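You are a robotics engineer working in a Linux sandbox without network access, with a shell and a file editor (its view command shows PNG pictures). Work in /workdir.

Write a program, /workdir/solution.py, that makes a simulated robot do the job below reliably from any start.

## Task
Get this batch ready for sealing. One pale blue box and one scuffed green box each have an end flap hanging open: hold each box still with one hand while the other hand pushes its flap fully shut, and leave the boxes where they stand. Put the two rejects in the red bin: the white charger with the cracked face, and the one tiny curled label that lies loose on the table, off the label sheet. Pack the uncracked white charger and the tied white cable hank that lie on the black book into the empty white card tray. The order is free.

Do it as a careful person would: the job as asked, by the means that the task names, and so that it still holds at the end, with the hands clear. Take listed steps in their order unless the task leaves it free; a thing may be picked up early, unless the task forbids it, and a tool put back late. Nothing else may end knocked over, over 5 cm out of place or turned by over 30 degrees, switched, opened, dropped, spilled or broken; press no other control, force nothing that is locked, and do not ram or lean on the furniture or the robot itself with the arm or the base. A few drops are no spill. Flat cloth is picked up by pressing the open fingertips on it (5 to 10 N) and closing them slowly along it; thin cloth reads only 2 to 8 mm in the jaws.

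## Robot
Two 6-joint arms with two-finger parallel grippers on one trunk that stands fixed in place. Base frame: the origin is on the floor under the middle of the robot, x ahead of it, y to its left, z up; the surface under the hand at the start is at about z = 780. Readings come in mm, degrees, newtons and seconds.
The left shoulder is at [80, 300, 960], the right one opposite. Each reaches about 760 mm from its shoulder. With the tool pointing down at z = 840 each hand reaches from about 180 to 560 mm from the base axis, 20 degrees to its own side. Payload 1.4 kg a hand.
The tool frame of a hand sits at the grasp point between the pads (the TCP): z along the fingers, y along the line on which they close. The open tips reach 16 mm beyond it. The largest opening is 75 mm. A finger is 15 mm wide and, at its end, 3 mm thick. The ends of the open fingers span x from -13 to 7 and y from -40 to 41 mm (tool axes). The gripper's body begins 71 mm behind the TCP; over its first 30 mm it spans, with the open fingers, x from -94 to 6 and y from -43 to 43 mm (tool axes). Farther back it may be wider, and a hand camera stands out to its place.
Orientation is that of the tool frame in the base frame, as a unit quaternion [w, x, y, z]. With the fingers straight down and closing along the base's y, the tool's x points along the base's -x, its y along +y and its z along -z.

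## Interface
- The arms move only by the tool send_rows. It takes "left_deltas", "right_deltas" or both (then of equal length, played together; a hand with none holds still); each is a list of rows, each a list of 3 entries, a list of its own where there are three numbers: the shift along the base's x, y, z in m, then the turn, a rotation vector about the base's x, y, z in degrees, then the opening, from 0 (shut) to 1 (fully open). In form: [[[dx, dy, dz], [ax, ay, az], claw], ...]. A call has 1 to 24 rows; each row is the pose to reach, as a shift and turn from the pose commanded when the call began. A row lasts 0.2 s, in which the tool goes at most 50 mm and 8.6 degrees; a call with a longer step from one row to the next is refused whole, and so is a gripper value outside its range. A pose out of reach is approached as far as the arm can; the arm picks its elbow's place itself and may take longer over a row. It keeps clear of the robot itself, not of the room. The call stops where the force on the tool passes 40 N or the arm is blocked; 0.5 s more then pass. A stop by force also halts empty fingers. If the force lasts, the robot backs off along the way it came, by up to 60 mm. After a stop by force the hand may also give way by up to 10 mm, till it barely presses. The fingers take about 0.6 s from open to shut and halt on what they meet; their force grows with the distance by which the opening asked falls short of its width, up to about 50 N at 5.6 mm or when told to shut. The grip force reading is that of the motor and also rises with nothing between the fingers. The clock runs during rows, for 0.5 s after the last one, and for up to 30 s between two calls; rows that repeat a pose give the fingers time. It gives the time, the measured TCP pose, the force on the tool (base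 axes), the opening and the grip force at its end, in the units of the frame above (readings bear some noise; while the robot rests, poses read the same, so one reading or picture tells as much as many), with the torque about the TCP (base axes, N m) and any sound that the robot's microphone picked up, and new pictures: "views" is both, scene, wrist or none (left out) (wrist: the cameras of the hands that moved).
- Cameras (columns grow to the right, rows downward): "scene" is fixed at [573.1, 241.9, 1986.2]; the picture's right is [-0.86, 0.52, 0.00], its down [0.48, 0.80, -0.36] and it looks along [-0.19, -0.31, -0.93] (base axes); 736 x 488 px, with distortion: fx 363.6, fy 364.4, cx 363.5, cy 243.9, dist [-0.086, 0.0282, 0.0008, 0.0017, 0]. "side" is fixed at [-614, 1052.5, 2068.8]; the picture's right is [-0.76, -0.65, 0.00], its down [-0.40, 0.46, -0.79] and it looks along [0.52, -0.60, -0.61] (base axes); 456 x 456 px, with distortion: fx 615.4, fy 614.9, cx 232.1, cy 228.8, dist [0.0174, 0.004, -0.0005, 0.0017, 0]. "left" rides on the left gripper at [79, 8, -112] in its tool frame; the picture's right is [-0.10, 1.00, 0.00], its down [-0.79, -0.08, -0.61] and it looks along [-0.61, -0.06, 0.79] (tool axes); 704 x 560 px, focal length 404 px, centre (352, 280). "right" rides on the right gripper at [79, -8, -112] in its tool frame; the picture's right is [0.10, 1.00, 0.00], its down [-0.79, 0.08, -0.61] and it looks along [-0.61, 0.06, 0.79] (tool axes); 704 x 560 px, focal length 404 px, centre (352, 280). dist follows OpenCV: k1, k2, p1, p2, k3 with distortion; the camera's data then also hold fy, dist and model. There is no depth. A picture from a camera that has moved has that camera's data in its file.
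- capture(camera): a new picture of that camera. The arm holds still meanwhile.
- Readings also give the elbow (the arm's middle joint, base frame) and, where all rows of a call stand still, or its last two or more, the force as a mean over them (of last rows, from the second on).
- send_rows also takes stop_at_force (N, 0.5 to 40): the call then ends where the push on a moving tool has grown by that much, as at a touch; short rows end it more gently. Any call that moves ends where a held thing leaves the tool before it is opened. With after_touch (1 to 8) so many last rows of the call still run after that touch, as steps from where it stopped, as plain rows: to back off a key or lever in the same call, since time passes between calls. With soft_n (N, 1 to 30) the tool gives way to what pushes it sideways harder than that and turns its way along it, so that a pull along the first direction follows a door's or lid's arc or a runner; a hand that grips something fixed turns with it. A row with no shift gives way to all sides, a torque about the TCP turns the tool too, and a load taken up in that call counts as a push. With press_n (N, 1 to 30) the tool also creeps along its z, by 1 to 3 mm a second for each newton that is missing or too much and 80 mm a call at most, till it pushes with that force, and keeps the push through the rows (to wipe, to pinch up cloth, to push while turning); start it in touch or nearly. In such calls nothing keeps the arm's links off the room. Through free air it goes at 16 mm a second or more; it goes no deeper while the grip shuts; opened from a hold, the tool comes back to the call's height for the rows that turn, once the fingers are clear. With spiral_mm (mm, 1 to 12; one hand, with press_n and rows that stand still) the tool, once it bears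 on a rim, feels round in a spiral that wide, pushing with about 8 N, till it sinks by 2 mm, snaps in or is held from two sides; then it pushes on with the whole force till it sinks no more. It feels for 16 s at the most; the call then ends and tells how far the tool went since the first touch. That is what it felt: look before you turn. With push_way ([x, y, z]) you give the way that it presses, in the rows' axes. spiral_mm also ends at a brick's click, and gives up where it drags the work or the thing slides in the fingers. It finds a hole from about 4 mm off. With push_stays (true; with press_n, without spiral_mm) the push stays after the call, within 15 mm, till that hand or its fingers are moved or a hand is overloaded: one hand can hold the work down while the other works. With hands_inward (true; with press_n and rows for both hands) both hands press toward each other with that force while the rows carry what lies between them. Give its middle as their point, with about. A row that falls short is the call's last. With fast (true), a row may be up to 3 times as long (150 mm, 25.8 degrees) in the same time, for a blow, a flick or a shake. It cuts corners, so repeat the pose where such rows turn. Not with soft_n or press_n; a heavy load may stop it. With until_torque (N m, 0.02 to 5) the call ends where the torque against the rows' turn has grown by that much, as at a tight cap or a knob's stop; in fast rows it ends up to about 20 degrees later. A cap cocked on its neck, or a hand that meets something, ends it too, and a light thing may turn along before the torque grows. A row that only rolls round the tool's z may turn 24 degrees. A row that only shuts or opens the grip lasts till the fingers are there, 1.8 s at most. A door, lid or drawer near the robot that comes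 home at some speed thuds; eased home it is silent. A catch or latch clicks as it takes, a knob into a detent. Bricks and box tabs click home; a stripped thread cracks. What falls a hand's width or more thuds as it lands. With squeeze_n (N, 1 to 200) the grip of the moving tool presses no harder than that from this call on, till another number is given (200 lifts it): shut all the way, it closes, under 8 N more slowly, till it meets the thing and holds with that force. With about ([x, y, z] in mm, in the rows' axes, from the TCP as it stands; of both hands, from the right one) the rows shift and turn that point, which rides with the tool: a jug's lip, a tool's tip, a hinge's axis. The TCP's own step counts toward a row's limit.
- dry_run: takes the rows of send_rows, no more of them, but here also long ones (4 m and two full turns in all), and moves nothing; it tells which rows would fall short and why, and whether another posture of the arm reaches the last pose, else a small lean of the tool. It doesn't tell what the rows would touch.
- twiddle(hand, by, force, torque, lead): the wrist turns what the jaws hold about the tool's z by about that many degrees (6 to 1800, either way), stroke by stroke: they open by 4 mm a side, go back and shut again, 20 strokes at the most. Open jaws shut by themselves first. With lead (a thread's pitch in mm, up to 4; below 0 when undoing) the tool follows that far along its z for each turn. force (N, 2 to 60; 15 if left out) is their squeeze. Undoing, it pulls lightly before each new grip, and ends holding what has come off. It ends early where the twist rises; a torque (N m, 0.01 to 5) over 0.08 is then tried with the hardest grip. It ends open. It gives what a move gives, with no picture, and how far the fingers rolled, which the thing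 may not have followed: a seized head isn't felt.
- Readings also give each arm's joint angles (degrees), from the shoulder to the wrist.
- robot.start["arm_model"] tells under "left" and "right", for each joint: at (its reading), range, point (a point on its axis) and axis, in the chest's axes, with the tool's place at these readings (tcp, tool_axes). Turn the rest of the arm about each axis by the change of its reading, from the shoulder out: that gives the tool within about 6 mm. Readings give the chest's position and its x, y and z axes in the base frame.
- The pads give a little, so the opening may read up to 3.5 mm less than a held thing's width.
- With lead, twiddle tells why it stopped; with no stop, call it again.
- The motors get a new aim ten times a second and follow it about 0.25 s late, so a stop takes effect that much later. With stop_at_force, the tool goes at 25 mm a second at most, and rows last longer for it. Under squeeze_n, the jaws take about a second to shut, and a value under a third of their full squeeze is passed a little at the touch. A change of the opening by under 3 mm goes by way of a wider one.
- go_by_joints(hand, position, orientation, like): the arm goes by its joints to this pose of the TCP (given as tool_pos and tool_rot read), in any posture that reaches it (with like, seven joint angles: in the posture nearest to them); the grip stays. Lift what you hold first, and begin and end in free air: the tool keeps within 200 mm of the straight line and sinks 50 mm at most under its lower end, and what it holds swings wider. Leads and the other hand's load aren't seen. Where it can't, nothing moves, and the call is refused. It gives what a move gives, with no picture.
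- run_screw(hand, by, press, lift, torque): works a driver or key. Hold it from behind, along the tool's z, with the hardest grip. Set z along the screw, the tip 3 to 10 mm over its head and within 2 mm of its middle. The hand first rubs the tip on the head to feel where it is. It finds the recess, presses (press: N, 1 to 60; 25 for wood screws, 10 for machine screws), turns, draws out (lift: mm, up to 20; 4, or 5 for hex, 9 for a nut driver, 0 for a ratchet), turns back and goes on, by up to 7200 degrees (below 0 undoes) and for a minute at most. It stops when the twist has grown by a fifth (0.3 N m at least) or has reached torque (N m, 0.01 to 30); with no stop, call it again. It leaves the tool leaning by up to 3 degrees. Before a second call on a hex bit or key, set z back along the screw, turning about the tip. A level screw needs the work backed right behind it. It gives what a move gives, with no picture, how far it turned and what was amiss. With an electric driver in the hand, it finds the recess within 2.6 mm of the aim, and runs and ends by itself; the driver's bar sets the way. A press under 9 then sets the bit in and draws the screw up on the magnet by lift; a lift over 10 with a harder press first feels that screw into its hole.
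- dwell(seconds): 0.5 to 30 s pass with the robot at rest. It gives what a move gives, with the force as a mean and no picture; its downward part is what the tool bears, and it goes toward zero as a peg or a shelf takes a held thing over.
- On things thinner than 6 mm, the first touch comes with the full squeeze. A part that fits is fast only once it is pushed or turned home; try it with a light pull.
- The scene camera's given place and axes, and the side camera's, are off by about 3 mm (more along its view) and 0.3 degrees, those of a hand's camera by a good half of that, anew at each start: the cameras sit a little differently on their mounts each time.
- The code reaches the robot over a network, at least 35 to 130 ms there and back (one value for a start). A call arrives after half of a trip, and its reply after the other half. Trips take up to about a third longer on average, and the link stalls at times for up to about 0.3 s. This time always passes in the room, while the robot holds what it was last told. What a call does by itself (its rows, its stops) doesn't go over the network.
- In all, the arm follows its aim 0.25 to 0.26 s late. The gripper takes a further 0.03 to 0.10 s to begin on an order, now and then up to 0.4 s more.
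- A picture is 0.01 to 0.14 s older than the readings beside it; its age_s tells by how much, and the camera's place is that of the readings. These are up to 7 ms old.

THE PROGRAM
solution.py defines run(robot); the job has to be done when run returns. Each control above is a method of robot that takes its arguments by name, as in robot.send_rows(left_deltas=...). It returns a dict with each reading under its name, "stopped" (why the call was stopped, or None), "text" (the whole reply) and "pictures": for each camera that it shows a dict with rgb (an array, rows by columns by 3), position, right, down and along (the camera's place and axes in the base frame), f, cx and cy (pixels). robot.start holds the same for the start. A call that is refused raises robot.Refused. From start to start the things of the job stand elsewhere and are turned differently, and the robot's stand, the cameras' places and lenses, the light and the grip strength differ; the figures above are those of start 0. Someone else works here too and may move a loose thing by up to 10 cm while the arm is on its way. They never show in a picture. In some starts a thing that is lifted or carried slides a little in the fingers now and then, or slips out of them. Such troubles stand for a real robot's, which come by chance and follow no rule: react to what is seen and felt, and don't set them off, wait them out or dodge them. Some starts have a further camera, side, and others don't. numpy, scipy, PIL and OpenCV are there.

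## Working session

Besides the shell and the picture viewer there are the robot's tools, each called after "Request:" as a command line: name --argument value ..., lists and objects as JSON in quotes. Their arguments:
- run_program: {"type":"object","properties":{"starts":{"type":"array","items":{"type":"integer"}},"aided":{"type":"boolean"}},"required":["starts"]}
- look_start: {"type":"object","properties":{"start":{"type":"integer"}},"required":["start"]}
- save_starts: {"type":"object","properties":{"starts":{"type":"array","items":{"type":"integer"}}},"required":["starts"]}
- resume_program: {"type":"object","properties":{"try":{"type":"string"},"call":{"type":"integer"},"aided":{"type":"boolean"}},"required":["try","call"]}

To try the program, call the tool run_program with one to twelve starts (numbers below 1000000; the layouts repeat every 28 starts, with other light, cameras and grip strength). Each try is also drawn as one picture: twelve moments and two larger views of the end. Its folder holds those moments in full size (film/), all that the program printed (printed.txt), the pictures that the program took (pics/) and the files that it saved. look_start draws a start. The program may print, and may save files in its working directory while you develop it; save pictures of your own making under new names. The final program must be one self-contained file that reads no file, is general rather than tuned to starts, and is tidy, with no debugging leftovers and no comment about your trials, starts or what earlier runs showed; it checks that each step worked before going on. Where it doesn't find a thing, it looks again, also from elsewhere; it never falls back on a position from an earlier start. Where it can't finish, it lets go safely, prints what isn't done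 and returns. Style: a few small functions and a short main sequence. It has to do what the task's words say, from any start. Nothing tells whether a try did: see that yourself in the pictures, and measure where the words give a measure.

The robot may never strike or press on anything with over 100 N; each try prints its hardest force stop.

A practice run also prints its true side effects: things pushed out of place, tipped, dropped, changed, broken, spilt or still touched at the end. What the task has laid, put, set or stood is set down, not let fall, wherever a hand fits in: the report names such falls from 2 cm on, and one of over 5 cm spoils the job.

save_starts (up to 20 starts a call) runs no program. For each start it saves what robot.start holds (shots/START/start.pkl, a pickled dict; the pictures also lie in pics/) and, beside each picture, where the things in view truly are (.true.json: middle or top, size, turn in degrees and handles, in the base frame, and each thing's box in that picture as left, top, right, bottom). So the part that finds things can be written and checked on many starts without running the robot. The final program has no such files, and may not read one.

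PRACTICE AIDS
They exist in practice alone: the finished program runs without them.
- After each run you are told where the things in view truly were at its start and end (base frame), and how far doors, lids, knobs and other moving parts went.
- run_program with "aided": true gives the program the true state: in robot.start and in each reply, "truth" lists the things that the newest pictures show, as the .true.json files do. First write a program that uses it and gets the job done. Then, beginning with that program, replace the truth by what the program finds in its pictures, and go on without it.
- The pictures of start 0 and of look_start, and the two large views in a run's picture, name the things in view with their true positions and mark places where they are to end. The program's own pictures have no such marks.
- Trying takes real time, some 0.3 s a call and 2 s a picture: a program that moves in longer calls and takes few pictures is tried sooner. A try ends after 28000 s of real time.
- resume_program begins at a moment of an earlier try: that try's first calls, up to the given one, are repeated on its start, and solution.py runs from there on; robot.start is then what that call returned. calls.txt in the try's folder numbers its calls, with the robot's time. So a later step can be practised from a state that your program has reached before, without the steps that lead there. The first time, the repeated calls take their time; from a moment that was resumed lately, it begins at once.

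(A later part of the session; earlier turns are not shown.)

```bash
cd /workdir; cat > tab.py <<'E'
import json,glob,sys,os
names=set()
for s in range(40):
    f=f'shots/{s}/pics/000_scene.true.json'
    if not os.path.exists(f): continue
    T={t['name']:t for t in json.load(open(f))['things']}
    names|=set(T)
    def c(n):
        t=T.get(n)
        if not t: return '-'
        return '%4d,%4d,%3d/%4d'%(*t['centre'],t.get('yaw',t.get('now')))
    print(s,' | '.join(c(n) for n in ['unsealed speaker box','flap of the unsealed speaker box','scuffed charger box','flap of the scuffed charger box','cracked wall charger','curled stray label','curled stray label end']))
print()
for s in range(40):
    f=f'shots/{s}/pics/000_scene.true.json'
    if not os.path.exists(f): continue
    T={t['name']:t for t in json.load(open(f))['things']}
    def c(n):
        t=T.get(n)
        if not t: return '-'
        return '%4d,%4d,%3d/%4d'%(*t['centre'],t.get('yaw',t.get('now')))
    print(s,' | '.join(c(n) for n in ['wall charger','tied cable hank','tally book','card tray','reject bin']))
print(names)
import collections
S=collections.defaultdict(set)
for s in range(40):
    f=f'shots/{s}/pics/000_scene.true.json'
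    if not os.path.exists(f): continue
    for t in json.load(open(f))['things']:
        if 'size' in t: S[t['name']].add(tuple(t['size']))
for k,v in S.items(): print(k,v)
E
python3 tab.py
python3 - <<'E'
import pickle,cv2,numpy as np,os
ims=[]
for s in range(40):
    f=f'/workdir/shots/{s}/start.pkl'
    if not os.path.exists(f): continue
    d=pickle.load(open(f,'rb'))
    p=d['pictures']
    print(s,list(p),p['scene']['position'],p['scene']['along'],p['scene']['f'],p['scene']['rgb'].shape,d['left_tool_pos'],d['right_tool_pos'],d['chest position'],p['left']['f'],p['left']['rgb'].shape)
E
```

```text
0  470,-110,811/ -90 |  379,-110,801/  51 |  320,  60,799/   0 |  320, -28,802/  47 |  515,-309,793/  35 |  380,-250,780/ -90 |  374,-250,784/ -64
1  570,-160,811/ -90 |  479,-160,801/  51 |  420,  10,799/   0 |  420, -78,802/  47 |  597,-421,793/ -81 |  480,-300,780/ -90 |  474,-300,784/ -64
2  470, -60,811/ -90 |  379, -60,801/  51 |  320, 110,799/   0 |  320,  22,802/  47 |  490,-231,793/-101 |  380,-200,780/ -90 |  374,-200,784/ -64
3  520,-110,811/ -90 |  429,-110,801/  51 |  370,  60,799/   0 |  370, -28,802/  47 |  476,-237,793/ -85 |  430,-250,780/ -90 | -
4  570,-210,811/ -90 |  479,-210,801/  51 |  420, -40,799/   0 |  420,-128,802/  47 |  532,-370,793/ -15 |  480,-350,780/ -90 |  474,-350,784/ -64
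5  520,-110,811/ -90 |  429,-110,801/  51 |  370,  60,799/   0 |  370, -28,802/  47 |  524,-244,793/  50 |  430,-250,780/ -90 | -
6  520,-210,811/ -90 |  429,-210,801/  51 |  370, -40,799/   0 |  370,-128,802/  47 |  566,-425,793/  71 |  430,-350,780/ -90 | -
7  520,-160,811/ -90 |  429,-160,801/  51 |  370,  10,799/   0 |  370, -78,802/  47 |  521,-322,793/  -5 |  430,-300,780/ -90 | -
8  570, -60,811/ -90 |  479, -60,801/  51 |  420, 110,799/   0 |  420,  22,802/  47 |  557,-243,793/-123 | - | -
9  570,-160,811/ -90 |  479,-160,801/  51 |  420,  10,799/   0 |  420, -78,802/  47 |  547,-281,793/  76 |  480,-300,780/ -90 |  474,-300,784/ -64
10  570, -60,811/ -90 |  479, -60,801/  51 |  420, 110,799/   0 |  420,  22,802/  47 |  602,-213,793/ -15 | - | -
11  470,-160,811/ -90 |  379,-160,801/  51 |  320,  10,799/   0 |  320, -78,802/  47 |  428,-286,793/ -24 |  380,-300,780/ -90 |  374,-300,784/ -64
12  470,-110,811/ -90 |  379,-110,801/  51 |  320,  60,799/   0 |  320, -28,802/  47 |  476,-262,793/ -80 |  380,-250,780/ -90 |  374,-250,784/ -64
13  570,-160,811/ -90 |  479,-160,801/  51 |  420,  10,799/   0 |  420, -78,802/  47 |  587,-309,793/  89 |  480,-300,780/ -90 |  474,-300,784/ -64
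14  570,-110,811/ -90 |  479,-110,801/  51 |  420,  60,799/   0 |  420, -28,802/  47 |  526,-216,793/-162 |  480,-250,780/ -90 |  474,-250,784/ -64
15  570,-160,811/ -90 |  479,-160,801/  51 |  420,  10,799/   0 |  420, -78,802/  47 |  576,-319,793/ -20 |  480,-300,780/ -90 |  474,-300,784/ -64
16  570, -60,811/ -90 |  479, -60,801/  51 |  420, 110,799/   0 |  420,  22,802/  47 |  608,-244,793/ -37 | - | -
18  470,-210,811/ -90 |  379,-210,801/  51 |  320, -40,799/   0 |  320,-128,802/  47 |  539,-331,793/ -11 |  380,-350,780/ -90 |  374,-350,784/ -64
19  570,-160,811/ -90 |  479,-160,801/  51 |  420,  10,799/   0 |  420, -78,802/  47 |  586,-379,793/ -77 |  480,-300,780/ -90 |  474,-300,784/ -64
20  470,-110,811/ -90 |  379,-110,801/  51 |  320,  60,799/   0 |  320, -28,802/  47 |  521,-279,793/ 127 |  380,-250,780/ -90 |  374,-250,784/ -64
21  520, -60,811/ -90 |  429, -60,801/  51 |  370, 110,799/   0 |  370,  22,802/  47 |  552,-185,793/ 135 |  430,-200,780/ -90 | -
22  470,-210,811/ -90 |  379,-210,801/  51 |  320, -40,799/   0 |  320,-128,802/  47 |  417,-412,793/  85 |  380,-350,780/ -90 |  374,-350,784/ -64
23  470,-160,811/ -90 |  379,-160,801/  51 |  320,  10,799/   0 |  320, -78,802/  47 |  501,-250,793/ 113 |  380,-300,780/ -90 |  374,-300,784/ -64
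24  520,-110,811/ -90 |  429,-110,801/  51 |  370,  60,799/   0 |  370, -28,802/  47 |  507,-238,793/-118 |  430,-250,780/ -90 | -
25  570,-160,811/ -90 |  479,-160,801/  51 |  420,  10,799/   0 |  420, -78,802/  47 |  546,-324,793/ 117 |  480,-300,780/ -90 |  474,-300,784/ -64
26  570,-110,811/ -90 |  479,-110,801/  51 |  420,  60,799/   0 |  420, -28,802/  47 |  571,-221,793/  73 |  480,-250,780/ -90 |  474,-250,784/ -64
27  570,-110,811/ -90 |  479,-110,801/  51 |  420,  60,799/   0 |  420, -28,802/  47 |  569,-225,793/ 140 |  480,-250,780/ -90 |  474,-250,784/ -64
28  470,-110,811/ -90 |  379,-110,801/  51 |  320,  60,799/   0 |  320, -28,802/  47 |  515,-309,793/  35 |  380,-250,780/ -90 |  374,-250,784/ -64
29  570,-160,811/ -90 |  479,-160,801/  51 |  420,  10,799/   0 |  420, -78,802/  47 |  597,-421,793/ -81 |  480,-300,780/ -90 |  474,-300,784/ -64
30  470, -60,811/ -90 |  379, -60,801/  51 |  320, 110,799/   0 |  320,  22,802/  47 |  490,-231,793/-101 |  380,-200,780/ -90 |  374,-200,784/ -64
31  520,-110,811/ -90 |  429,-110,801/  51 |  370,  60,799/   0 |  370, -28,802/  47 |  476,-237,793/ -85 |  430,-250,780/ -90 | -
32  570,-210,811/ -90 |  479,-210,801/  51 |  420, -40,799/   0 |  420,-128,802/  47 |  532,-370,793/ -15 |  480,-350,780/ -90 |  474,-350,784/ -64
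33  520,-110,811/ -90 |  429,-110,801/  51 |  370,  60,799/   0 |  370, -28,802/  47 |  524,-244,793/  50 |  430,-250,780/ -90 | -
34  520,-210,811/ -90 |  429,-210,801/  51 |  370, -40,799/   0 |  370,-128,802/  47 |  566,-425,793/  71 |  430,-350,780/ -90 | -
35  520,-160,811/ -90 |  429,-160,801/  51 |  370,  10,799/   0 |  370, -78,802/  47 |  521,-322,793/  -5 |  430,-300,780/ -90 | -
36  570, -60,811/ -90 |  479, -60,801/  51 |  420, 110,799/   0 |  420,  22,802/  47 |  557,-243,793/-123 | - | -
37  570,-160,811/ -90 |  479,-160,801/  51 |  420,  10,799/   0 |  420, -78,802/  47 |  547,-281,793/  76 |  480,-300,780/ -90 |  474,-300,784/ -64
38  570, -60,811/ -90 |  479, -60,801/  51 |  420, 110,799/   0 |  420,  22,802/  47 |  602,-213,793/ -15 | - | -
39  470,-160,811/ -90 |  379,-160,801/  51 |  320,  10,799/   0 |  320, -78,802/  47 |  428,-286,793/ -24 |  380,-300,780/ -90 |  374,-300,784/ -64

0  469, 406,806/ 160 |  422, 338,801/ -87 |  450, 370,786/   0 |  490, 137,793/-175 |  381,-509,842/  39
0 ['scene', 'right', 'left', 'side'] [ 573.1  241.9 1986.2] [-0.1861 -0.3076 -0.9331] 363.6 (488, 736, 3) [396.6, 302.5, 886.4] [398.6, -302.2, 884.7] [-0.0, -0.0, 960.1] 403.7 (560, 704, 3)
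1 ['scene', 'right', 'left', 'side'] [ 818.8 -320.1 2038.2] [-0.2702  0.1089 -0.9566] 532.2 (488, 736, 3) [393.9, 300.8, 886.6] [397.1, -302.7, 884.2] [-0.1, -0.3, 960.1] 403.7 (560, 704, 3)
2 ['scene', 'right', 'left', 'side'] [ 359.6  370.  2006.9] [-0.059  -0.3111 -0.9485] 358.0 (488, 736, 3) [396.3, 301.0, 886.7] [387.6, -223.4, 884.8] [0.1, 0.1, 959.9] 403.7 (560, 704, 3)
3 ['scene', 'right', 'left', 'side'] [ 498.5  472.  2327.7] [-0.0828 -0.3415 -0.9362] 465.2 (488, 736, 3) [397.0, 301.0, 886.8] [394.5, -300.0, 884.9] [-0.1, -0.0, 959.9] 403.7 (560, 704, 3)
4 ['scene', 'right', 'left', 'side'] [ 784.9 -310.2 1971.1] [-0.3103  0.0911 -0.9463] 583.8 (488, 736, 3) [396.2, 297.5, 886.3] [397.3, -300.7, 884.6] [-0.0, -0.1, 959.8] 403.7 (560, 704, 3)
5 ['scene', 'right', 'left', 'side'] [ 722.6   35.  1989.6] [-0.349  -0.1441 -0.926 ] 474.6 (488, 736, 3) [399.8, 302.6, 885.4] [396.6, -300.3, 884.5] [0.0, -0.1, 960.0] 403.7 (560, 704, 3)
6 ['scene', 'right', 'left', 'side'] [ 254.4 -389.  2086.7] [ 0.1457  0.1459 -0.9785] 486.8 (488, 736, 3) [396.3, 301.0, 885.1] [396.0, -302.8, 884.7] [0.1, -0.0, 959.9] 403.7 (560, 704, 3)
7 ['scene', 'right', 'left', 'side'] [ 574.   -48.7 2054.4] [-0.2008 -0.1113 -0.9733] 508.0 (488, 736, 3) [399.2, 303.2, 886.1] [396.9, -303.4, 884.4] [-0.4, -0.0, 960.1] 403.7 (560, 704, 3)
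8 ['scene', 'right', 'left', 'side'] [ 742.2  -37.  2028.9] [-0.2952 -0.0748 -0.9525] 572.4 (488, 736, 3) [397.8, 298.8, 885.3] [397.2, -300.3, 884.4] [-0.1, 0.1, 960.2] 403.7 (560, 704, 3)
9 ['scene', 'right', 'left', 'side'] [ 715.8  290.8 2252.3] [-0.2261 -0.2818 -0.9325] 530.5 (488, 736, 3) [397.5, 300.1, 885.0] [397.1, -300.3, 884.0] [-0.0, -0.0, 960.0] 403.7 (560, 704, 3)
10 ['scene', 'right', 'left', 'side'] [ 592.3   22.5 2032.2] [-0.1122 -0.111  -0.9875] 409.9 (488, 736, 3) [397.7, 300.6, 885.5] [398.0, -297.9, 884.2] [-0.1, -0.0, 960.0] 403.7 (560, 704, 3)
11 ['scene', 'right', 'left', 'side'] [ 349.4  411.5 2343.9] [-0.0416 -0.3516 -0.9352] 452.8 (488, 736, 3) [396.6, 300.6, 885.6] [397.7, -300.1, 884.5] [0.0, -0.1, 959.8] 403.7 (560, 704, 3)
12 ['scene', 'right', 'left', 'side'] [  99.2   95.5 2037.3] [ 0.2837 -0.1623 -0.9451] 539.0 (488, 736, 3) [397.5, 296.9, 884.4] [303.1, -300.8, 884.1] [0.0, -0.1, 959.8] 403.7 (560, 704, 3)
13 ['scene', 'right', 'left', 'side'] [ 631.   -83.4 2027.9] [-0.1318 -0.0607 -0.9894] 534.5 (488, 736, 3) [397.0, 299.9, 885.0] [394.6, -299.4, 884.4] [-0.1, -0.0, 960.0] 403.7 (560, 704, 3)
14 ['scene', 'right', 'left', 'side'] [ 777.   160.6 2316.6] [-0.2492 -0.1819 -0.9512] 592.0 (488, 736, 3) [393.5, 303.3, 887.7] [307.2, -300.1, 884.2] [0.0, 0.1, 960.1] 403.7 (560, 704, 3)
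15 ['scene', 'right', 'left', 'side'] [ 905.2  -18.8 2285.5] [-0.3809 -0.0854 -0.9206] 602.0 (488, 736, 3) [393.8, 301.0, 891.4] [398.5, -300.4, 884.9] [-0.1, -0.1, 960.0] 403.7 (560, 704, 3)
16 ['scene', 'right', 'left', 'side'] [ 621.5  251.8 2012.5] [-0.2078 -0.2586 -0.9434] 366.1 (488, 736, 3) [396.6, 301.0, 885.9] [396.9, -300.6, 884.3] [0.2, 0.0, 960.0] 403.7 (560, 704, 3)
18 ['scene', 'right', 'left', 'side'] [ 302.7 -445.  2346. ] [ 0.0094  0.2308 -0.973 ] 586.1 (488, 736, 3) [397.3, 299.9, 886.0] [398.4, -300.9, 884.8] [0.0, -0.1, 959.9] 403.7 (560, 704, 3)
19 ['scene', 'right', 'left', 'side'] [ 789.9 -234.8 1945.1] [-0.351   0.086  -0.9324] 533.3 (488, 736, 3) [396.6, 300.7, 885.8] [397.4, -299.4, 884.5] [-0.0, 0.2, 959.9] 403.7 (560, 704, 3)
20 ['scene', 'right', 'left', 'side'] [ 288.   103.5 2063.4] [-7.000e-04 -1.766e-01 -9.843e-01] 350.8 (488, 736, 3) [396.9, 300.8, 885.6] [398.0, -299.6, 884.3] [0.1, -0.1, 959.9] 403.7 (560, 704, 3)
21 ['scene', 'right', 'left', 'side'] [ 493.9   64.5 2101.6] [-0.0434 -0.1697 -0.9845] 312.0 (488, 736, 3) [397.1, 299.4, 884.2] [399.2, -300.6, 884.3] [-0.1, -0.0, 960.0] 403.7 (560, 704, 3)
22 ['scene', 'right', 'left', 'side'] [ 491.6 -420.2 2009. ] [-0.1316  0.1891 -0.9731] 389.0 (488, 736, 3) [397.6, 299.4, 886.0] [397.7, -300.2, 884.8] [0.0, 0.1, 960.1] 403.7 (560, 704, 3)
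23 ['scene', 'right', 'left', 'side'] [ 160.5 -157.4 2026.9] [ 0.1159  0.0271 -0.9929] 519.7 (488, 736, 3) [394.1, 300.3, 890.9] [398.8, -300.8, 884.5] [0.1, -0.3, 960.2] 403.7 (560, 704, 3)
24 ['scene', 'right', 'left', 'side'] [ 666.   368.1 2331.5] [-0.1787 -0.2747 -0.9448] 524.0 (488, 736, 3) [399.1, 299.5, 886.5] [393.9, -299.9, 885.4] [0.1, -0.1, 959.9] 403.7 (560, 704, 3)
25 ['scene', 'right', 'left', 'side'] [ 938.4 -131.7 2257.8] [-0.35    0.0262 -0.9364] 602.0 (488, 736, 3) [393.7, 302.8, 889.0] [398.0, -299.4, 884.5] [0.3, -0.1, 960.1] 403.7 (560, 704, 3)
26 ['scene', 'right', 'left', 'side'] [ 498.5  -14.8 2075.9] [-0.0199 -0.0937 -0.9954] 356.2 (488, 736, 3) [398.8, 299.8, 884.8] [397.3, -302.4, 884.2] [0.1, -0.0, 960.1] 403.7 (560, 704, 3)
27 ['scene', 'right', 'left', 'side'] [ 662.2 -212.7 1965.3] [-0.2309  0.1175 -0.9659] 529.2 (488, 736, 3) [397.3, 301.7, 885.7] [306.4, -299.7, 884.0] [0.1, 0.0, 960.0] 403.7 (560, 704, 3)
28 ['scene', 'right', 'left', 'side'] [ 248.6  440.3 2318.4] [ 0.0437 -0.3567 -0.9332] 474.4 (488, 736, 3) [395.5, 299.7, 885.9] [398.4, -299.7, 884.5] [0.1, 0.0, 960.1] 403.7 (560, 704, 3)
29 ['scene', 'right', 'left', 'side'] [ 678.8  -83.4 2090.4] [-0.1935 -0.1134 -0.9745] 505.9 (488, 736, 3) [396.4, 300.8, 886.9] [396.8, -300.8, 884.5] [-0.1, 0.2, 960.0] 403.7 (560, 704, 3)
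30 ['scene', 'right', 'left', 'side'] [ 404.2  329.5 2017.2] [-0.0645 -0.2827 -0.957 ] 362.0 (488, 736, 3) [396.1, 299.1, 886.5] [387.5, -222.1, 884.8] [-0.0, 0.2, 960.1] 403.7 (560, 704, 3)
31 ['scene', 'right', 'left', 'side'] [ 516.6 -169.4 2072.7] [-0.0831  0.0206 -0.9963] 519.0 (488, 736, 3) [397.0, 297.1, 887.1] [395.2, -301.2, 885.5] [0.1, -0.1, 960.1] 403.7 (560, 704, 3)
32 ['scene', 'right', 'left', 'side'] [ 617.8 -530.6 1972.2] [-0.179   0.2529 -0.9508] 382.4 (488, 736, 3) [396.2, 299.9, 886.7] [397.4, -300.6, 884.6] [-0.1, -0.1, 960.0] 403.7 (560, 704, 3)
33 ['scene', 'right', 'left', 'side'] [ 747.4   -9.5 1983.8] [-0.3805 -0.103  -0.919 ] 530.6 (488, 736, 3) [399.9, 302.5, 885.8] [396.4, -299.9, 884.2] [0.0, -0.0, 960.2] 403.7 (560, 704, 3)
34 ['scene', 'right', 'left', 'side'] [ 791.6 -276.8 2022. ] [-0.3441  0.0307 -0.9384] 550.3 (488, 736, 3) [396.4, 299.4, 885.4] [396.1, -302.8, 884.5] [-0.0, -0.1, 960.0] 403.7 (560, 704, 3)
35 ['scene', 'right', 'left', 'side'] [ 747.9  -88.5 2010.6] [-0.3375 -0.0771 -0.9382] 557.4 (488, 736, 3) [398.8, 302.0, 884.7] [396.8, -303.1, 884.3] [-0.1, 0.1, 960.1] 403.7 (560, 704, 3)
36 ['scene', 'right', 'left', 'side'] [ 514.2  -14.8 2074.9] [-0.0486 -0.1024 -0.9936] 361.3 (488, 736, 3) [397.8, 298.8, 885.5] [397.1, -300.3, 884.4] [0.1, 0.1, 960.2] 403.7 (560, 704, 3)
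37 ['scene', 'right', 'left', 'side'] [ 763.1   64.5 2286.6] [-0.2903 -0.1265 -0.9486] 602.0 (488, 736, 3) [397.1, 302.0, 885.2] [396.6, -300.2, 884.4] [-0.0, 0.0, 960.0] 403.7 (560, 704, 3)
38 ['scene', 'right', 'left', 'side'] [ 512.2  126.1 2031.1] [-0.0469 -0.173  -0.9838] 383.8 (488, 736, 3) [397.3, 297.1, 886.0] [398.3, -300.5, 884.7] [-0.1, 0.1, 960.1] 403.7 (560, 704, 3)
39 ['scene', 'right', 'left', 'side'] [  54.8   15.7 2060.7] [ 0.2881 -0.2073 -0.9349] 518.4 (488, 736, 3) [396.6, 301.1, 885.2] [398.0, -302.5, 884.6] [-0.2, 0.0, 960.0] 403.7 (560, 704, 3)Traceback (most recent call last):
  File "/workdir/tab.py", line 22, in <module>
    print(s,' | '.join(c(n) for n in ['wall charger','tied cable hank','tally book','card tray','reject bin']))
            ~~~~~~~~~~^^^^^^^^^^^^^^^^^^^^^^^^^^^^^^^^^^^^^^^^^^^^^^^^^^^^^^^^^^^^^^^^^^^^^^^^^^^^^^^^^^^^^^^^
  File "/workdir/tab.py", line 22, in <genexpr>
    print(s,' | '.join(c(n) for n in ['wall charger','tied cable hank','tally book','card tray','reject bin']))
                       ~^^^
  File "/workdir/tab.py", line 21, in c
    return '%4d,%4d,%3d/%4d'%(*t['centre'],t.get('yaw',t.get('now')))
                               ~^^^^^^^^^^
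KeyError: 'centre'
```

```bash
cd /workdir; sed -i "s/\*t\['centre'\]/*t.get('centre',t.get('top'))/" tab.py; python3 tab.py | tail -n +40; python3 - <<'E'
import pickle,cv2,numpy as np,os
S=[s for s in range(28) if s!=17]
for k in range(0,27,6):
    ims=[]
    for s in S[k:k+6]:
        d=pickle.load(open(f'/workdir/shots/{s}/start.pkl','rb'))
        im=d['pictures']['scene']['rgb'][:,:,::-1].copy()
        cv2.putText(im,str(s),(5,25),0,0.9,(0,255,255),2)
        ims.append(im)
    while len(ims)<6: ims.append(np.zeros_like(ims[0]))
    cv2.imwrite(f'/workdir/m{k//6}.png',np.vstack([np.hstack(ims[i:i+2]) for i in (0,2,4)]))
E
```

```text
0  469, 406,806/ 160 |  422, 338,801/ -87 |  450, 370,786/   0 |  490, 137,793/-175 |  381,-509,842/  39
1  533, 371,806/-149 |  590, 284,801/ -67 |  550, 320,786/   0 |  570, 138,793/   3 |  548,-615,784/ 123
2  457, 489,806/ -39 |  489, 401,801/ -79 |  450, 420,786/   0 |  460, 121,793/  -8 |  451,-412,842/ -94
3  523, 441,806/  44 |  494, 355,801/ 115 |  500, 370,786/   0 |  523, 125,793/ -86 |  447,-506,842/-114
4  596, 219,806/ -74 |  515, 207,801/-169 |  550, 270,786/   0 | - |  502,-577,842/ 144
5  500, 425,806/ -44 |  490, 289,801/ -73 |  500, 370,786/   0 |  531, 113,793/   9 |  397,-531,842/ -96
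6  506, 311,806/ -82 |  508, 219,801/-169 |  500, 270,786/   0 | - |  493,-651,784/ 144
7  486, 349,806/ 170 |  518, 254,801/ -89 |  500, 320,786/   0 | - |  452,-576,784/ 146
8  520, 421,806/ -69 |  592, 335,801/ -82 |  550, 420,786/   0 |  574, 214,793/ 127 |  506,-499,842/ -38
9  511, 366,806/  78 |  524, 279,801/ 174 |  550, 320,786/   0 | - |  419,-446,842/-177
10  512, 416,806/ -76 |  603, 352,801/  -3 |  550, 420,786/   0 |  572, 147,793/ -77 |  528,-414,842/-127
11  461, 388,806/ 105 |  464, 296,801/ 114 |  450, 320,786/   0 | - |  450,-608,784/  -4
12  487, 450,806/ -91 |  405, 313,801/   8 |  450, 370,786/   0 |  499, 146,793/  27 |  476,-466,842/  -1
13  537, 372,806/   1 |  554, 299,801/-102 |  550, 320,786/   0 | - |  585,-484,842/   5
14  514, 407,806/-127 |  587, 324,801/ 116 |  550, 370,786/   0 |  600,  33,793/-121 |  483,-430,842/ 161
15  544, 352,806/  57 |  565, 249,801/-164 |  550, 320,786/   0 | - |  404,-513,842/  37
16  528, 490,806/  11 |  567, 378,801/  96 |  550, 420,786/   0 |  578, 148,793/ 179 |  429,-464,842/ -66
18  428, 336,806/  23 |  464, 229,801/ 174 |  450, 270,786/   0 | - |  449,-515,842/  91
19  528, 350,806/  57 |  579, 278,801/  94 |  550, 320,786/   0 | - |  395,-534,842/ 175
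20  406, 444,806/  -2 |  433, 308,801/ -81 |  450, 370,786/   0 | - |  374,-507,842/ -21
21  538, 496,806/  14 |  525, 360,801/  15 |  500, 420,786/   0 |  528, 227,793/  70 |  493,-507,842/ -99
22  499, 283,806/  20 |  444, 205,801/ -91 |  450, 270,786/   0 | - |  438,-564,784/ 112
23  411, 390,806/ 176 |  470, 336,801/  -6 |  450, 320,786/   0 | - |  297,-525,784/   0
24  529, 429,806/ -48 |  512, 327,801/ 115 |  500, 370,786/   0 | - |  521,-456,842/-166
25  543, 375,806/ -18 |  584, 268,801/ -93 |  550, 320,786/   0 | - |  389,-479,842/ -92
26  533, 441,806/  29 |  602, 314,801/ -29 |  550, 370,786/   0 |  420,  60,796/   0 |  534,-473,842/ -15
27  565, 430,806/  79 |  517, 324,801/ 176 |  550, 370,786/   0 |  574, 115,793/ -14 |  489,-418,842/  88
28  469, 406,806/ 160 |  422, 338,801/ -87 |  450, 370,786/   0 |  490, 137,793/-175 |  381,-509,842/  39
29  533, 371,806/-149 |  590, 284,801/ -67 |  550, 320,786/   0 |  570, 138,793/   3 |  548,-615,784/ 123
30  457, 489,806/ -39 |  489, 401,801/ -79 |  450, 420,786/   0 |  460, 121,793/  -8 |  451,-412,842/ -94
31  523, 441,806/  44 |  494, 355,801/ 115 |  500, 370,786/   0 |  523, 125,793/ -86 |  447,-506,842/-114
32  596, 219,806/ -74 |  515, 207,801/-169 |  550, 270,786/   0 | - |  502,-577,842/ 144
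33  500, 425,806/ -44 |  490, 289,801/ -73 |  500, 370,786/   0 |  531, 113,793/   9 |  397,-531,842/ -96
34  506, 311,806/ -82 |  508, 219,801/-169 |  500, 270,786/   0 | - |  493,-651,784/ 144
35  486, 349,806/ 170 |  518, 254,801/ -89 |  500, 320,786/   0 | - |  452,-576,784/ 146
36  520, 421,806/ -69 |  592, 335,801/ -82 |  550, 420,786/   0 |  574, 214,793/ 127 |  506,-499,842/ -38
37  511, 366,806/  78 |  524, 279,801/ 174 |  550, 320,786/   0 | - |  419,-446,842/-177
38  512, 416,806/ -76 |  603, 352,801/  -3 |  550, 420,786/   0 |  572, 147,793/ -77 |  528,-414,842/-127
39  461, 388,806/ 105 |  464, 296,801/ 114 |  450, 320,786/   0 | - |  450,-608,784/  -4
{'scuffed charger box', 'tally book', 'flap of the sealed speaker box marked d', 'curled stray label end', 'flap of the sealed charger box marked c', 'wall charger', 'flap of the sealed speaker box marked f', 'flap of the unsealed speaker box', 'flap of the scuffed charger box', 'pocket speaker', 'card tray', 'seal label', 'rear flap of the scuffed charger box', 'cracked wall charger', 'flap of the loosely sealed speaker box', 'curled stray label', 'unsealed speaker box', 'flap of the sealed charger box marked b', 'tied cable hank', 'seal end of the sealed speaker box marked f', 'card tray inside', 'reject bin'}
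unsealed speaker box {(83.0, 133.0, 61.0)}
scuffed charger box {(117.0, 151.0, 37.0)}
cracked wall charger {(46.0, 70.0, 26.0)}
curled stray label {(12.0, 9.0, 0.0)}
wall charger {(46.0, 70.0, 26.0)}
card tray inside {(104.0, 118.0)}
tied cable hank {(26.0, 88.0, 16.0)}
tally book {(155.0, 210.0, 13.0)}
reject bin {(136.0, 221.0), (150.0, 235.0, 125.0)}
card tray {(109.0, 122.0, 27.0)}
pocket speaker {(68.0, 108.0, 46.0)}
seal label {(12.0, 9.0, 0.0)}
```

View /workdir/m0.png

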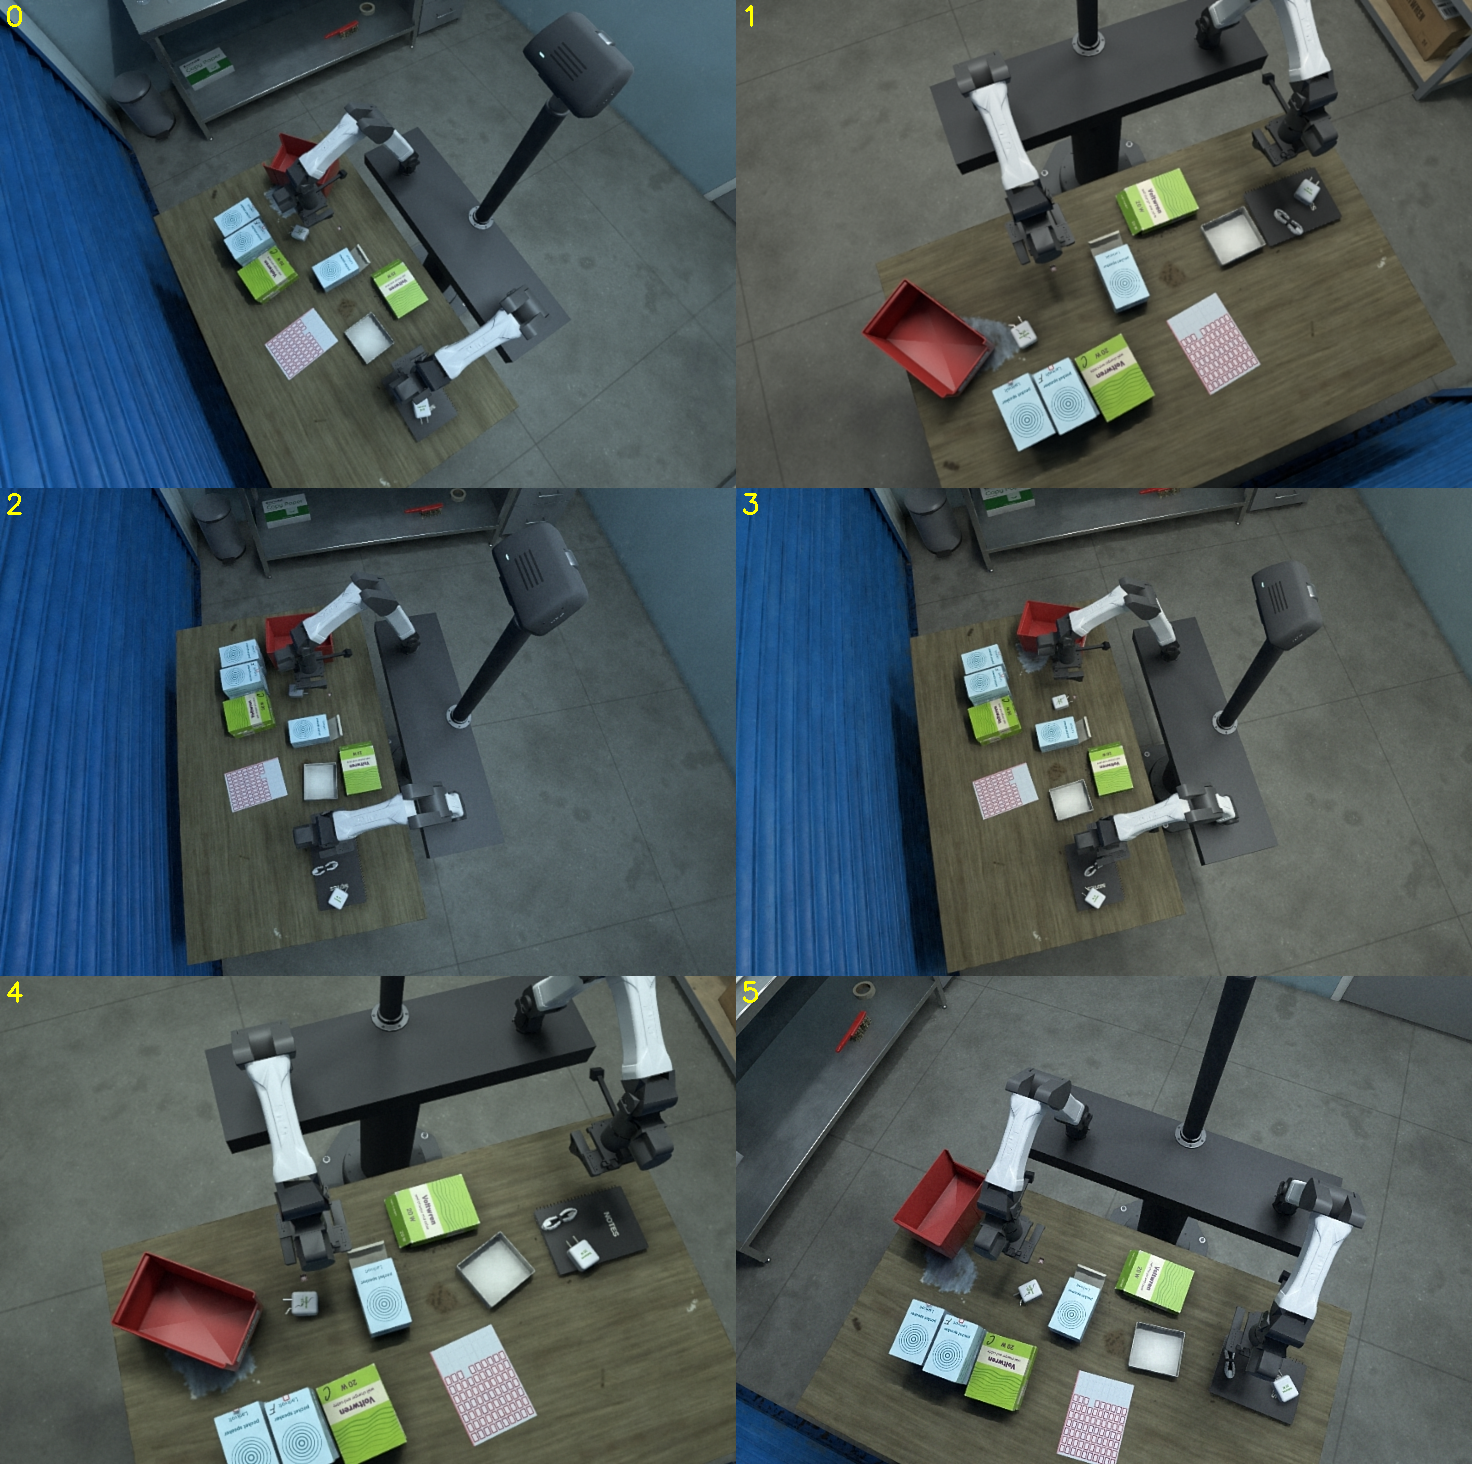

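View /workdir/m1.png

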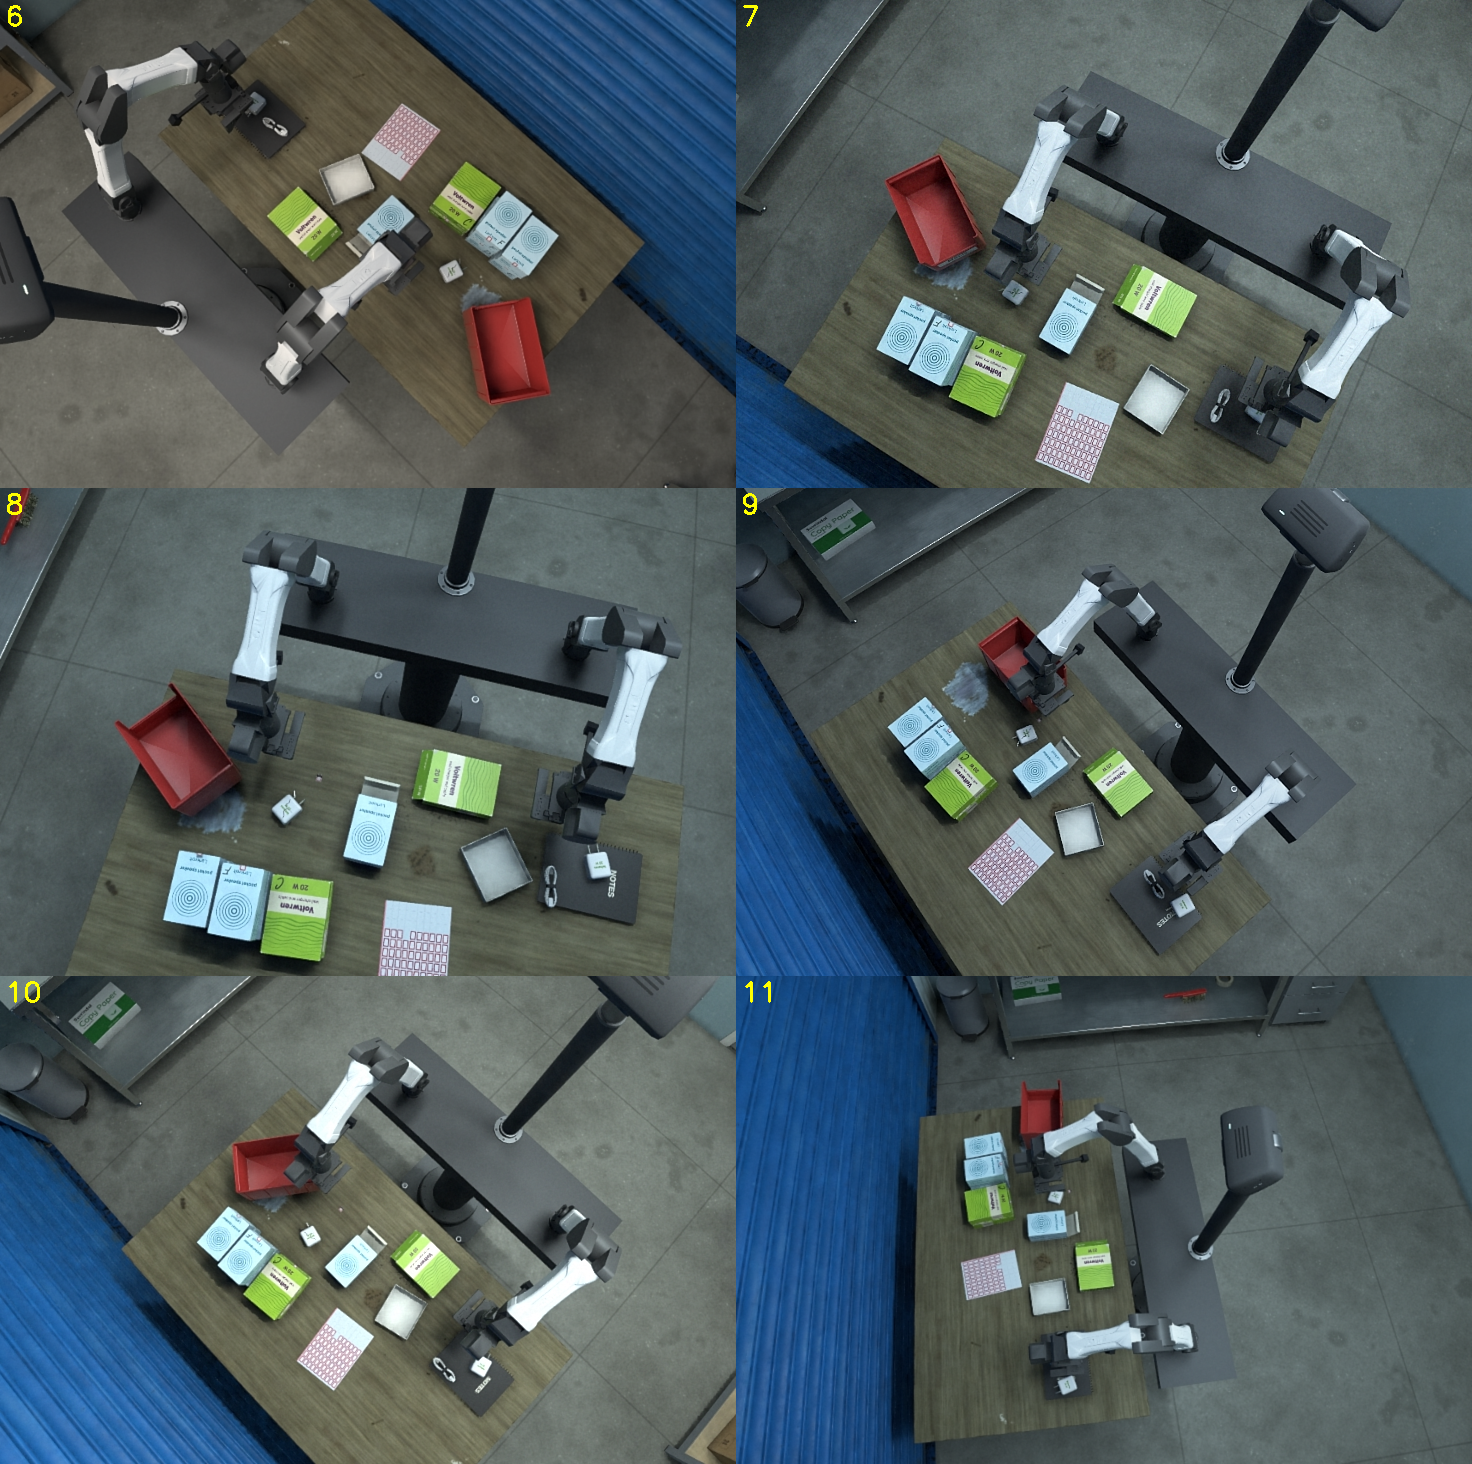

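View /workdir/m4.png

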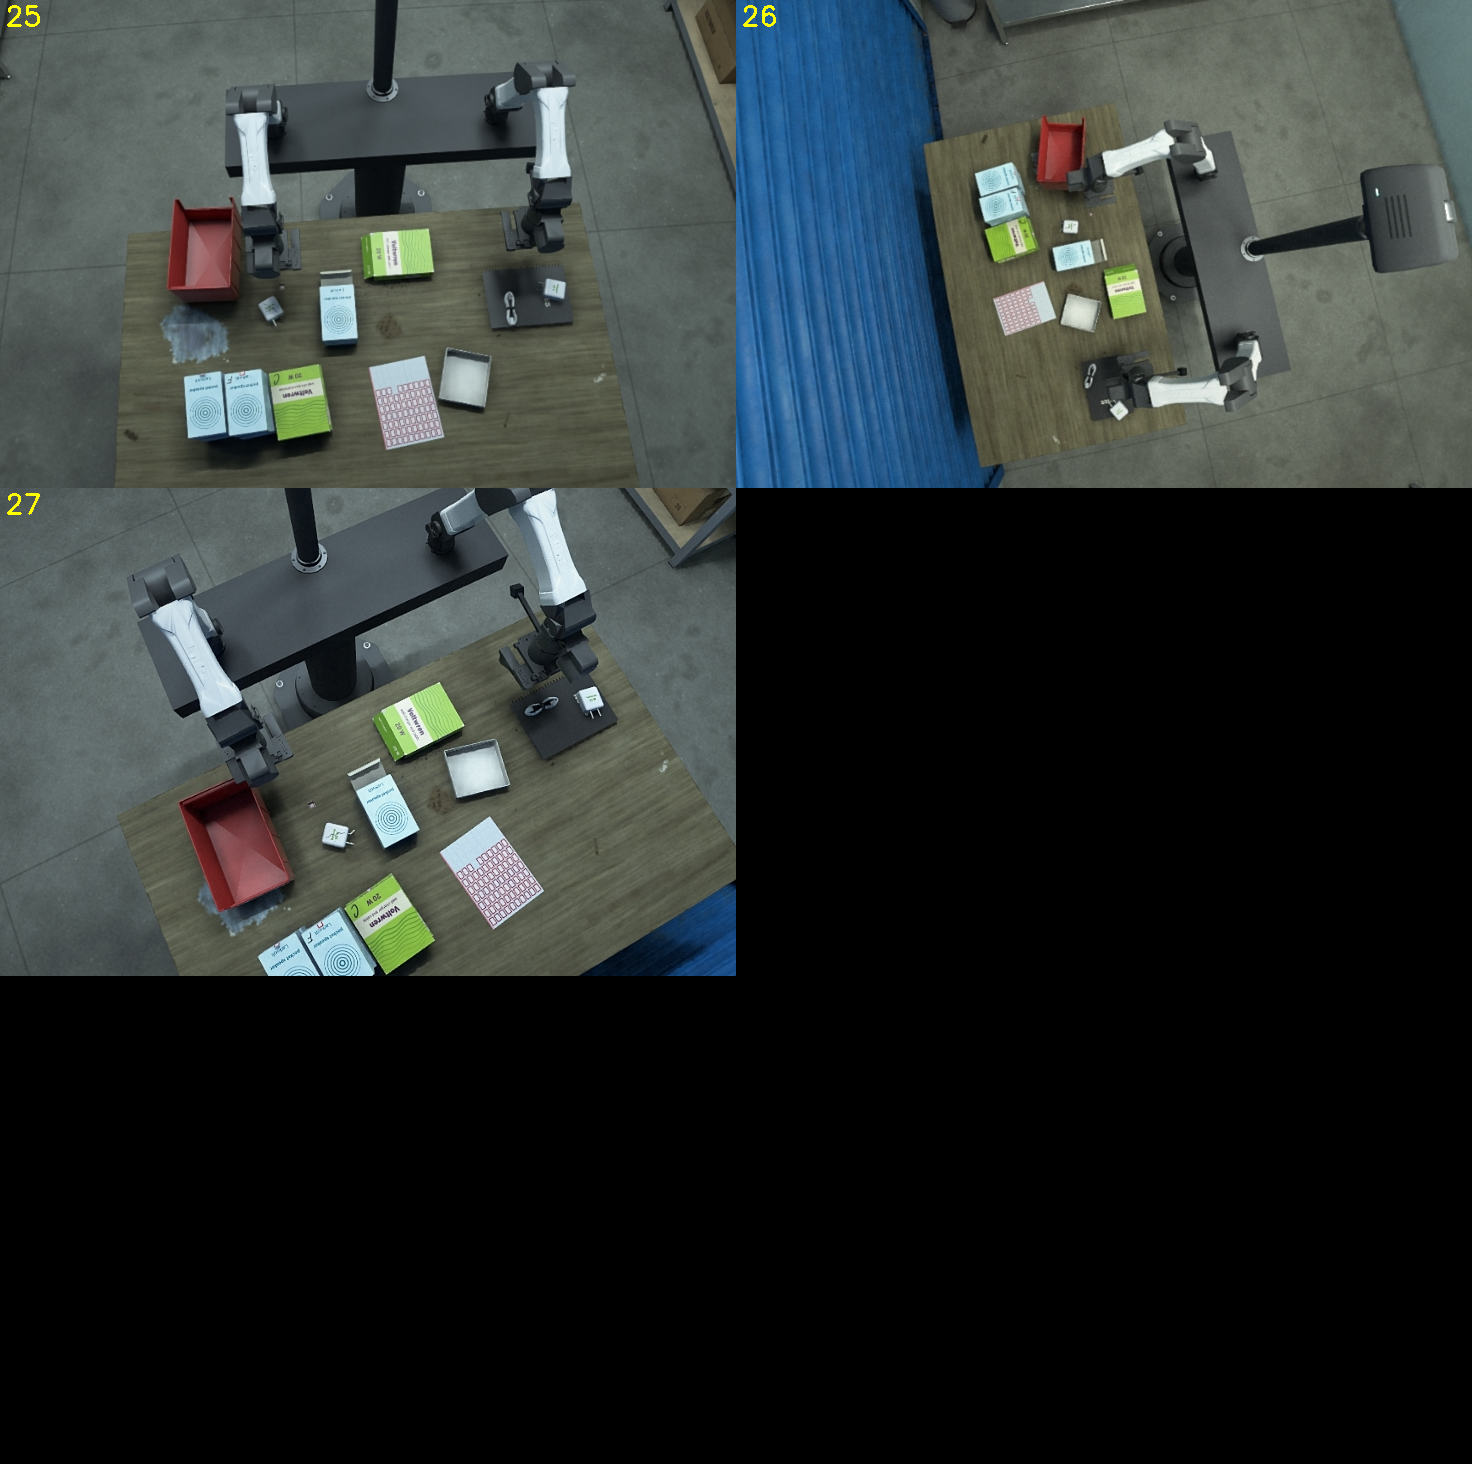

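```bash
mkdir -p /workdir/dev && cd /workdir && cat > dev/base0.py <<'E'
import numpy as np, cv2, pickle, time
from scipy.spatial.transform import Rotation as Rot
def q2R(q): return Rot.from_quat([q[1],q[2],q[3],q[0]]).as_matrix()
DOWN=np.array([[-1.,0,0],[0,1,0],[0,0,-1]])
def Rz(a): return Rot.from_euler('z',a,degrees=True).as_matrix()
def Ry(a): return Rot.from_euler('y',a,degrees=True).as_matrix()
def Rx(a): return Rot.from_euler('x',a,degrees=True).as_matrix()
class Bot:
    def __init__(s,robot):
        s.r=robot; s.last=robot.start; s.claw={'left':1.,'right':1.}; s.log=[]
        s.truth={}
        s.note(robot.start,'start')
    def note(s,rep,tag=''):
        if 'left_tool_pos' in rep: s.last=rep
        for t in rep.get('truth',[]) if isinstance(rep.get('truth',[]),list) else []:
            s.truth[t['name']]=t
        s.log.append((tag,rep))
        return rep
    def pose(s,h): return np.array(s.last[h+'_tool_pos']),q2R(s.last[h+'_tool_rot'])
    def go(s,h,p=None,R=None,claw=None,step=40,hold=1,**kw):
        p0,R0=s.pose(h)
        d=np.zeros(3) if p is None else np.array(p,float)-p0
        w=np.zeros(3) if R is None else Rot.from_matrix(R@R0.T).as_rotvec(degrees=True)
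        if claw is not None: s.claw[h]=claw
        n=int(max(1,np.ceil(np.linalg.norm(d)/step),np.ceil(np.linalg.norm(w)/8)))
        rows=[[list(d*k/n/1000),list(w*k/n),s.claw[h]] for k in range(1,n+1)]
        rows+=[rows[-1]]*min(hold,24-n)
        rep=s.note(s.r.send_rows(**{h+'_deltas':rows},**kw),'go')
        p1,R1=s.pose(h)
        print(h,'go',p if p is None else np.round(p,1),'->',p1,'rot err',None if R is None else Rot.from_matrix(R1@R.T).as_rotvec(degrees=True).round(1),'F',rep[h+'_ft_force'],'w',rep[h+'_width'],rep['stopped'],rep['clock'])
        return rep
    def cap(s,c): return s.note(s.r.capture(camera=c),'cap')
    def save(s): pickle.dump(s.log,open('log.pkl','wb'))
E
cat dev/base0.py > solution.py; cat >> solution.py <<'E'
def run(robot):
    b=Bot(robot)
    print([m for m in dir(robot) if not m.startswith('_')])
    print(type(robot.start.get('truth')), str(robot.start.get('truth'))[:1500])
    r=b.go('right',[380,-250,950],DOWN,views='wrist')
    print(r['text']); print(r.keys())
    b.go('right',[380,-250,950],DOWN)
    b.go('right',[380,-250,950],DOWN)
    b.go('right',[380,-250,850],DOWN,views='wrist')
    b.go('right',[380,-250,810],DOWN,views='wrist',claw=0.3)
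    b.go('right',[380,-250,900],DOWN,views='wrist',claw=0)
    b.go('right',[330,-110,900],DOWN,views='wrist',claw=1)
    b.go('right',[330,-110,900],Rz(90)@DOWN,views='wrist')
    b.go('right',[320,-60,880],Rz(90)@DOWN,views='both')
    r=b.cap('side')
    print(r['text']); print(r.keys())
    b.go('right',[350,-200,1000],DOWN)
    b.go('right',[380,-420,1000],Rz(-51)@DOWN,views='wrist')
    b.go('left',[420,340,950],DOWN,views='wrist')
    b.go('left',[480,140,920],DOWN,views='wrist')
    b.go('left',[480,140,920],Rx(-30)@Rz(-90)@DOWN,views='both')
    b.cap('side')
    r=robot.dry_run(left_deltas=[[[0.3,-0.3,0],[0,0,0],1]])
    print(r)
    b.save()
E
```

```text
(no output)
```

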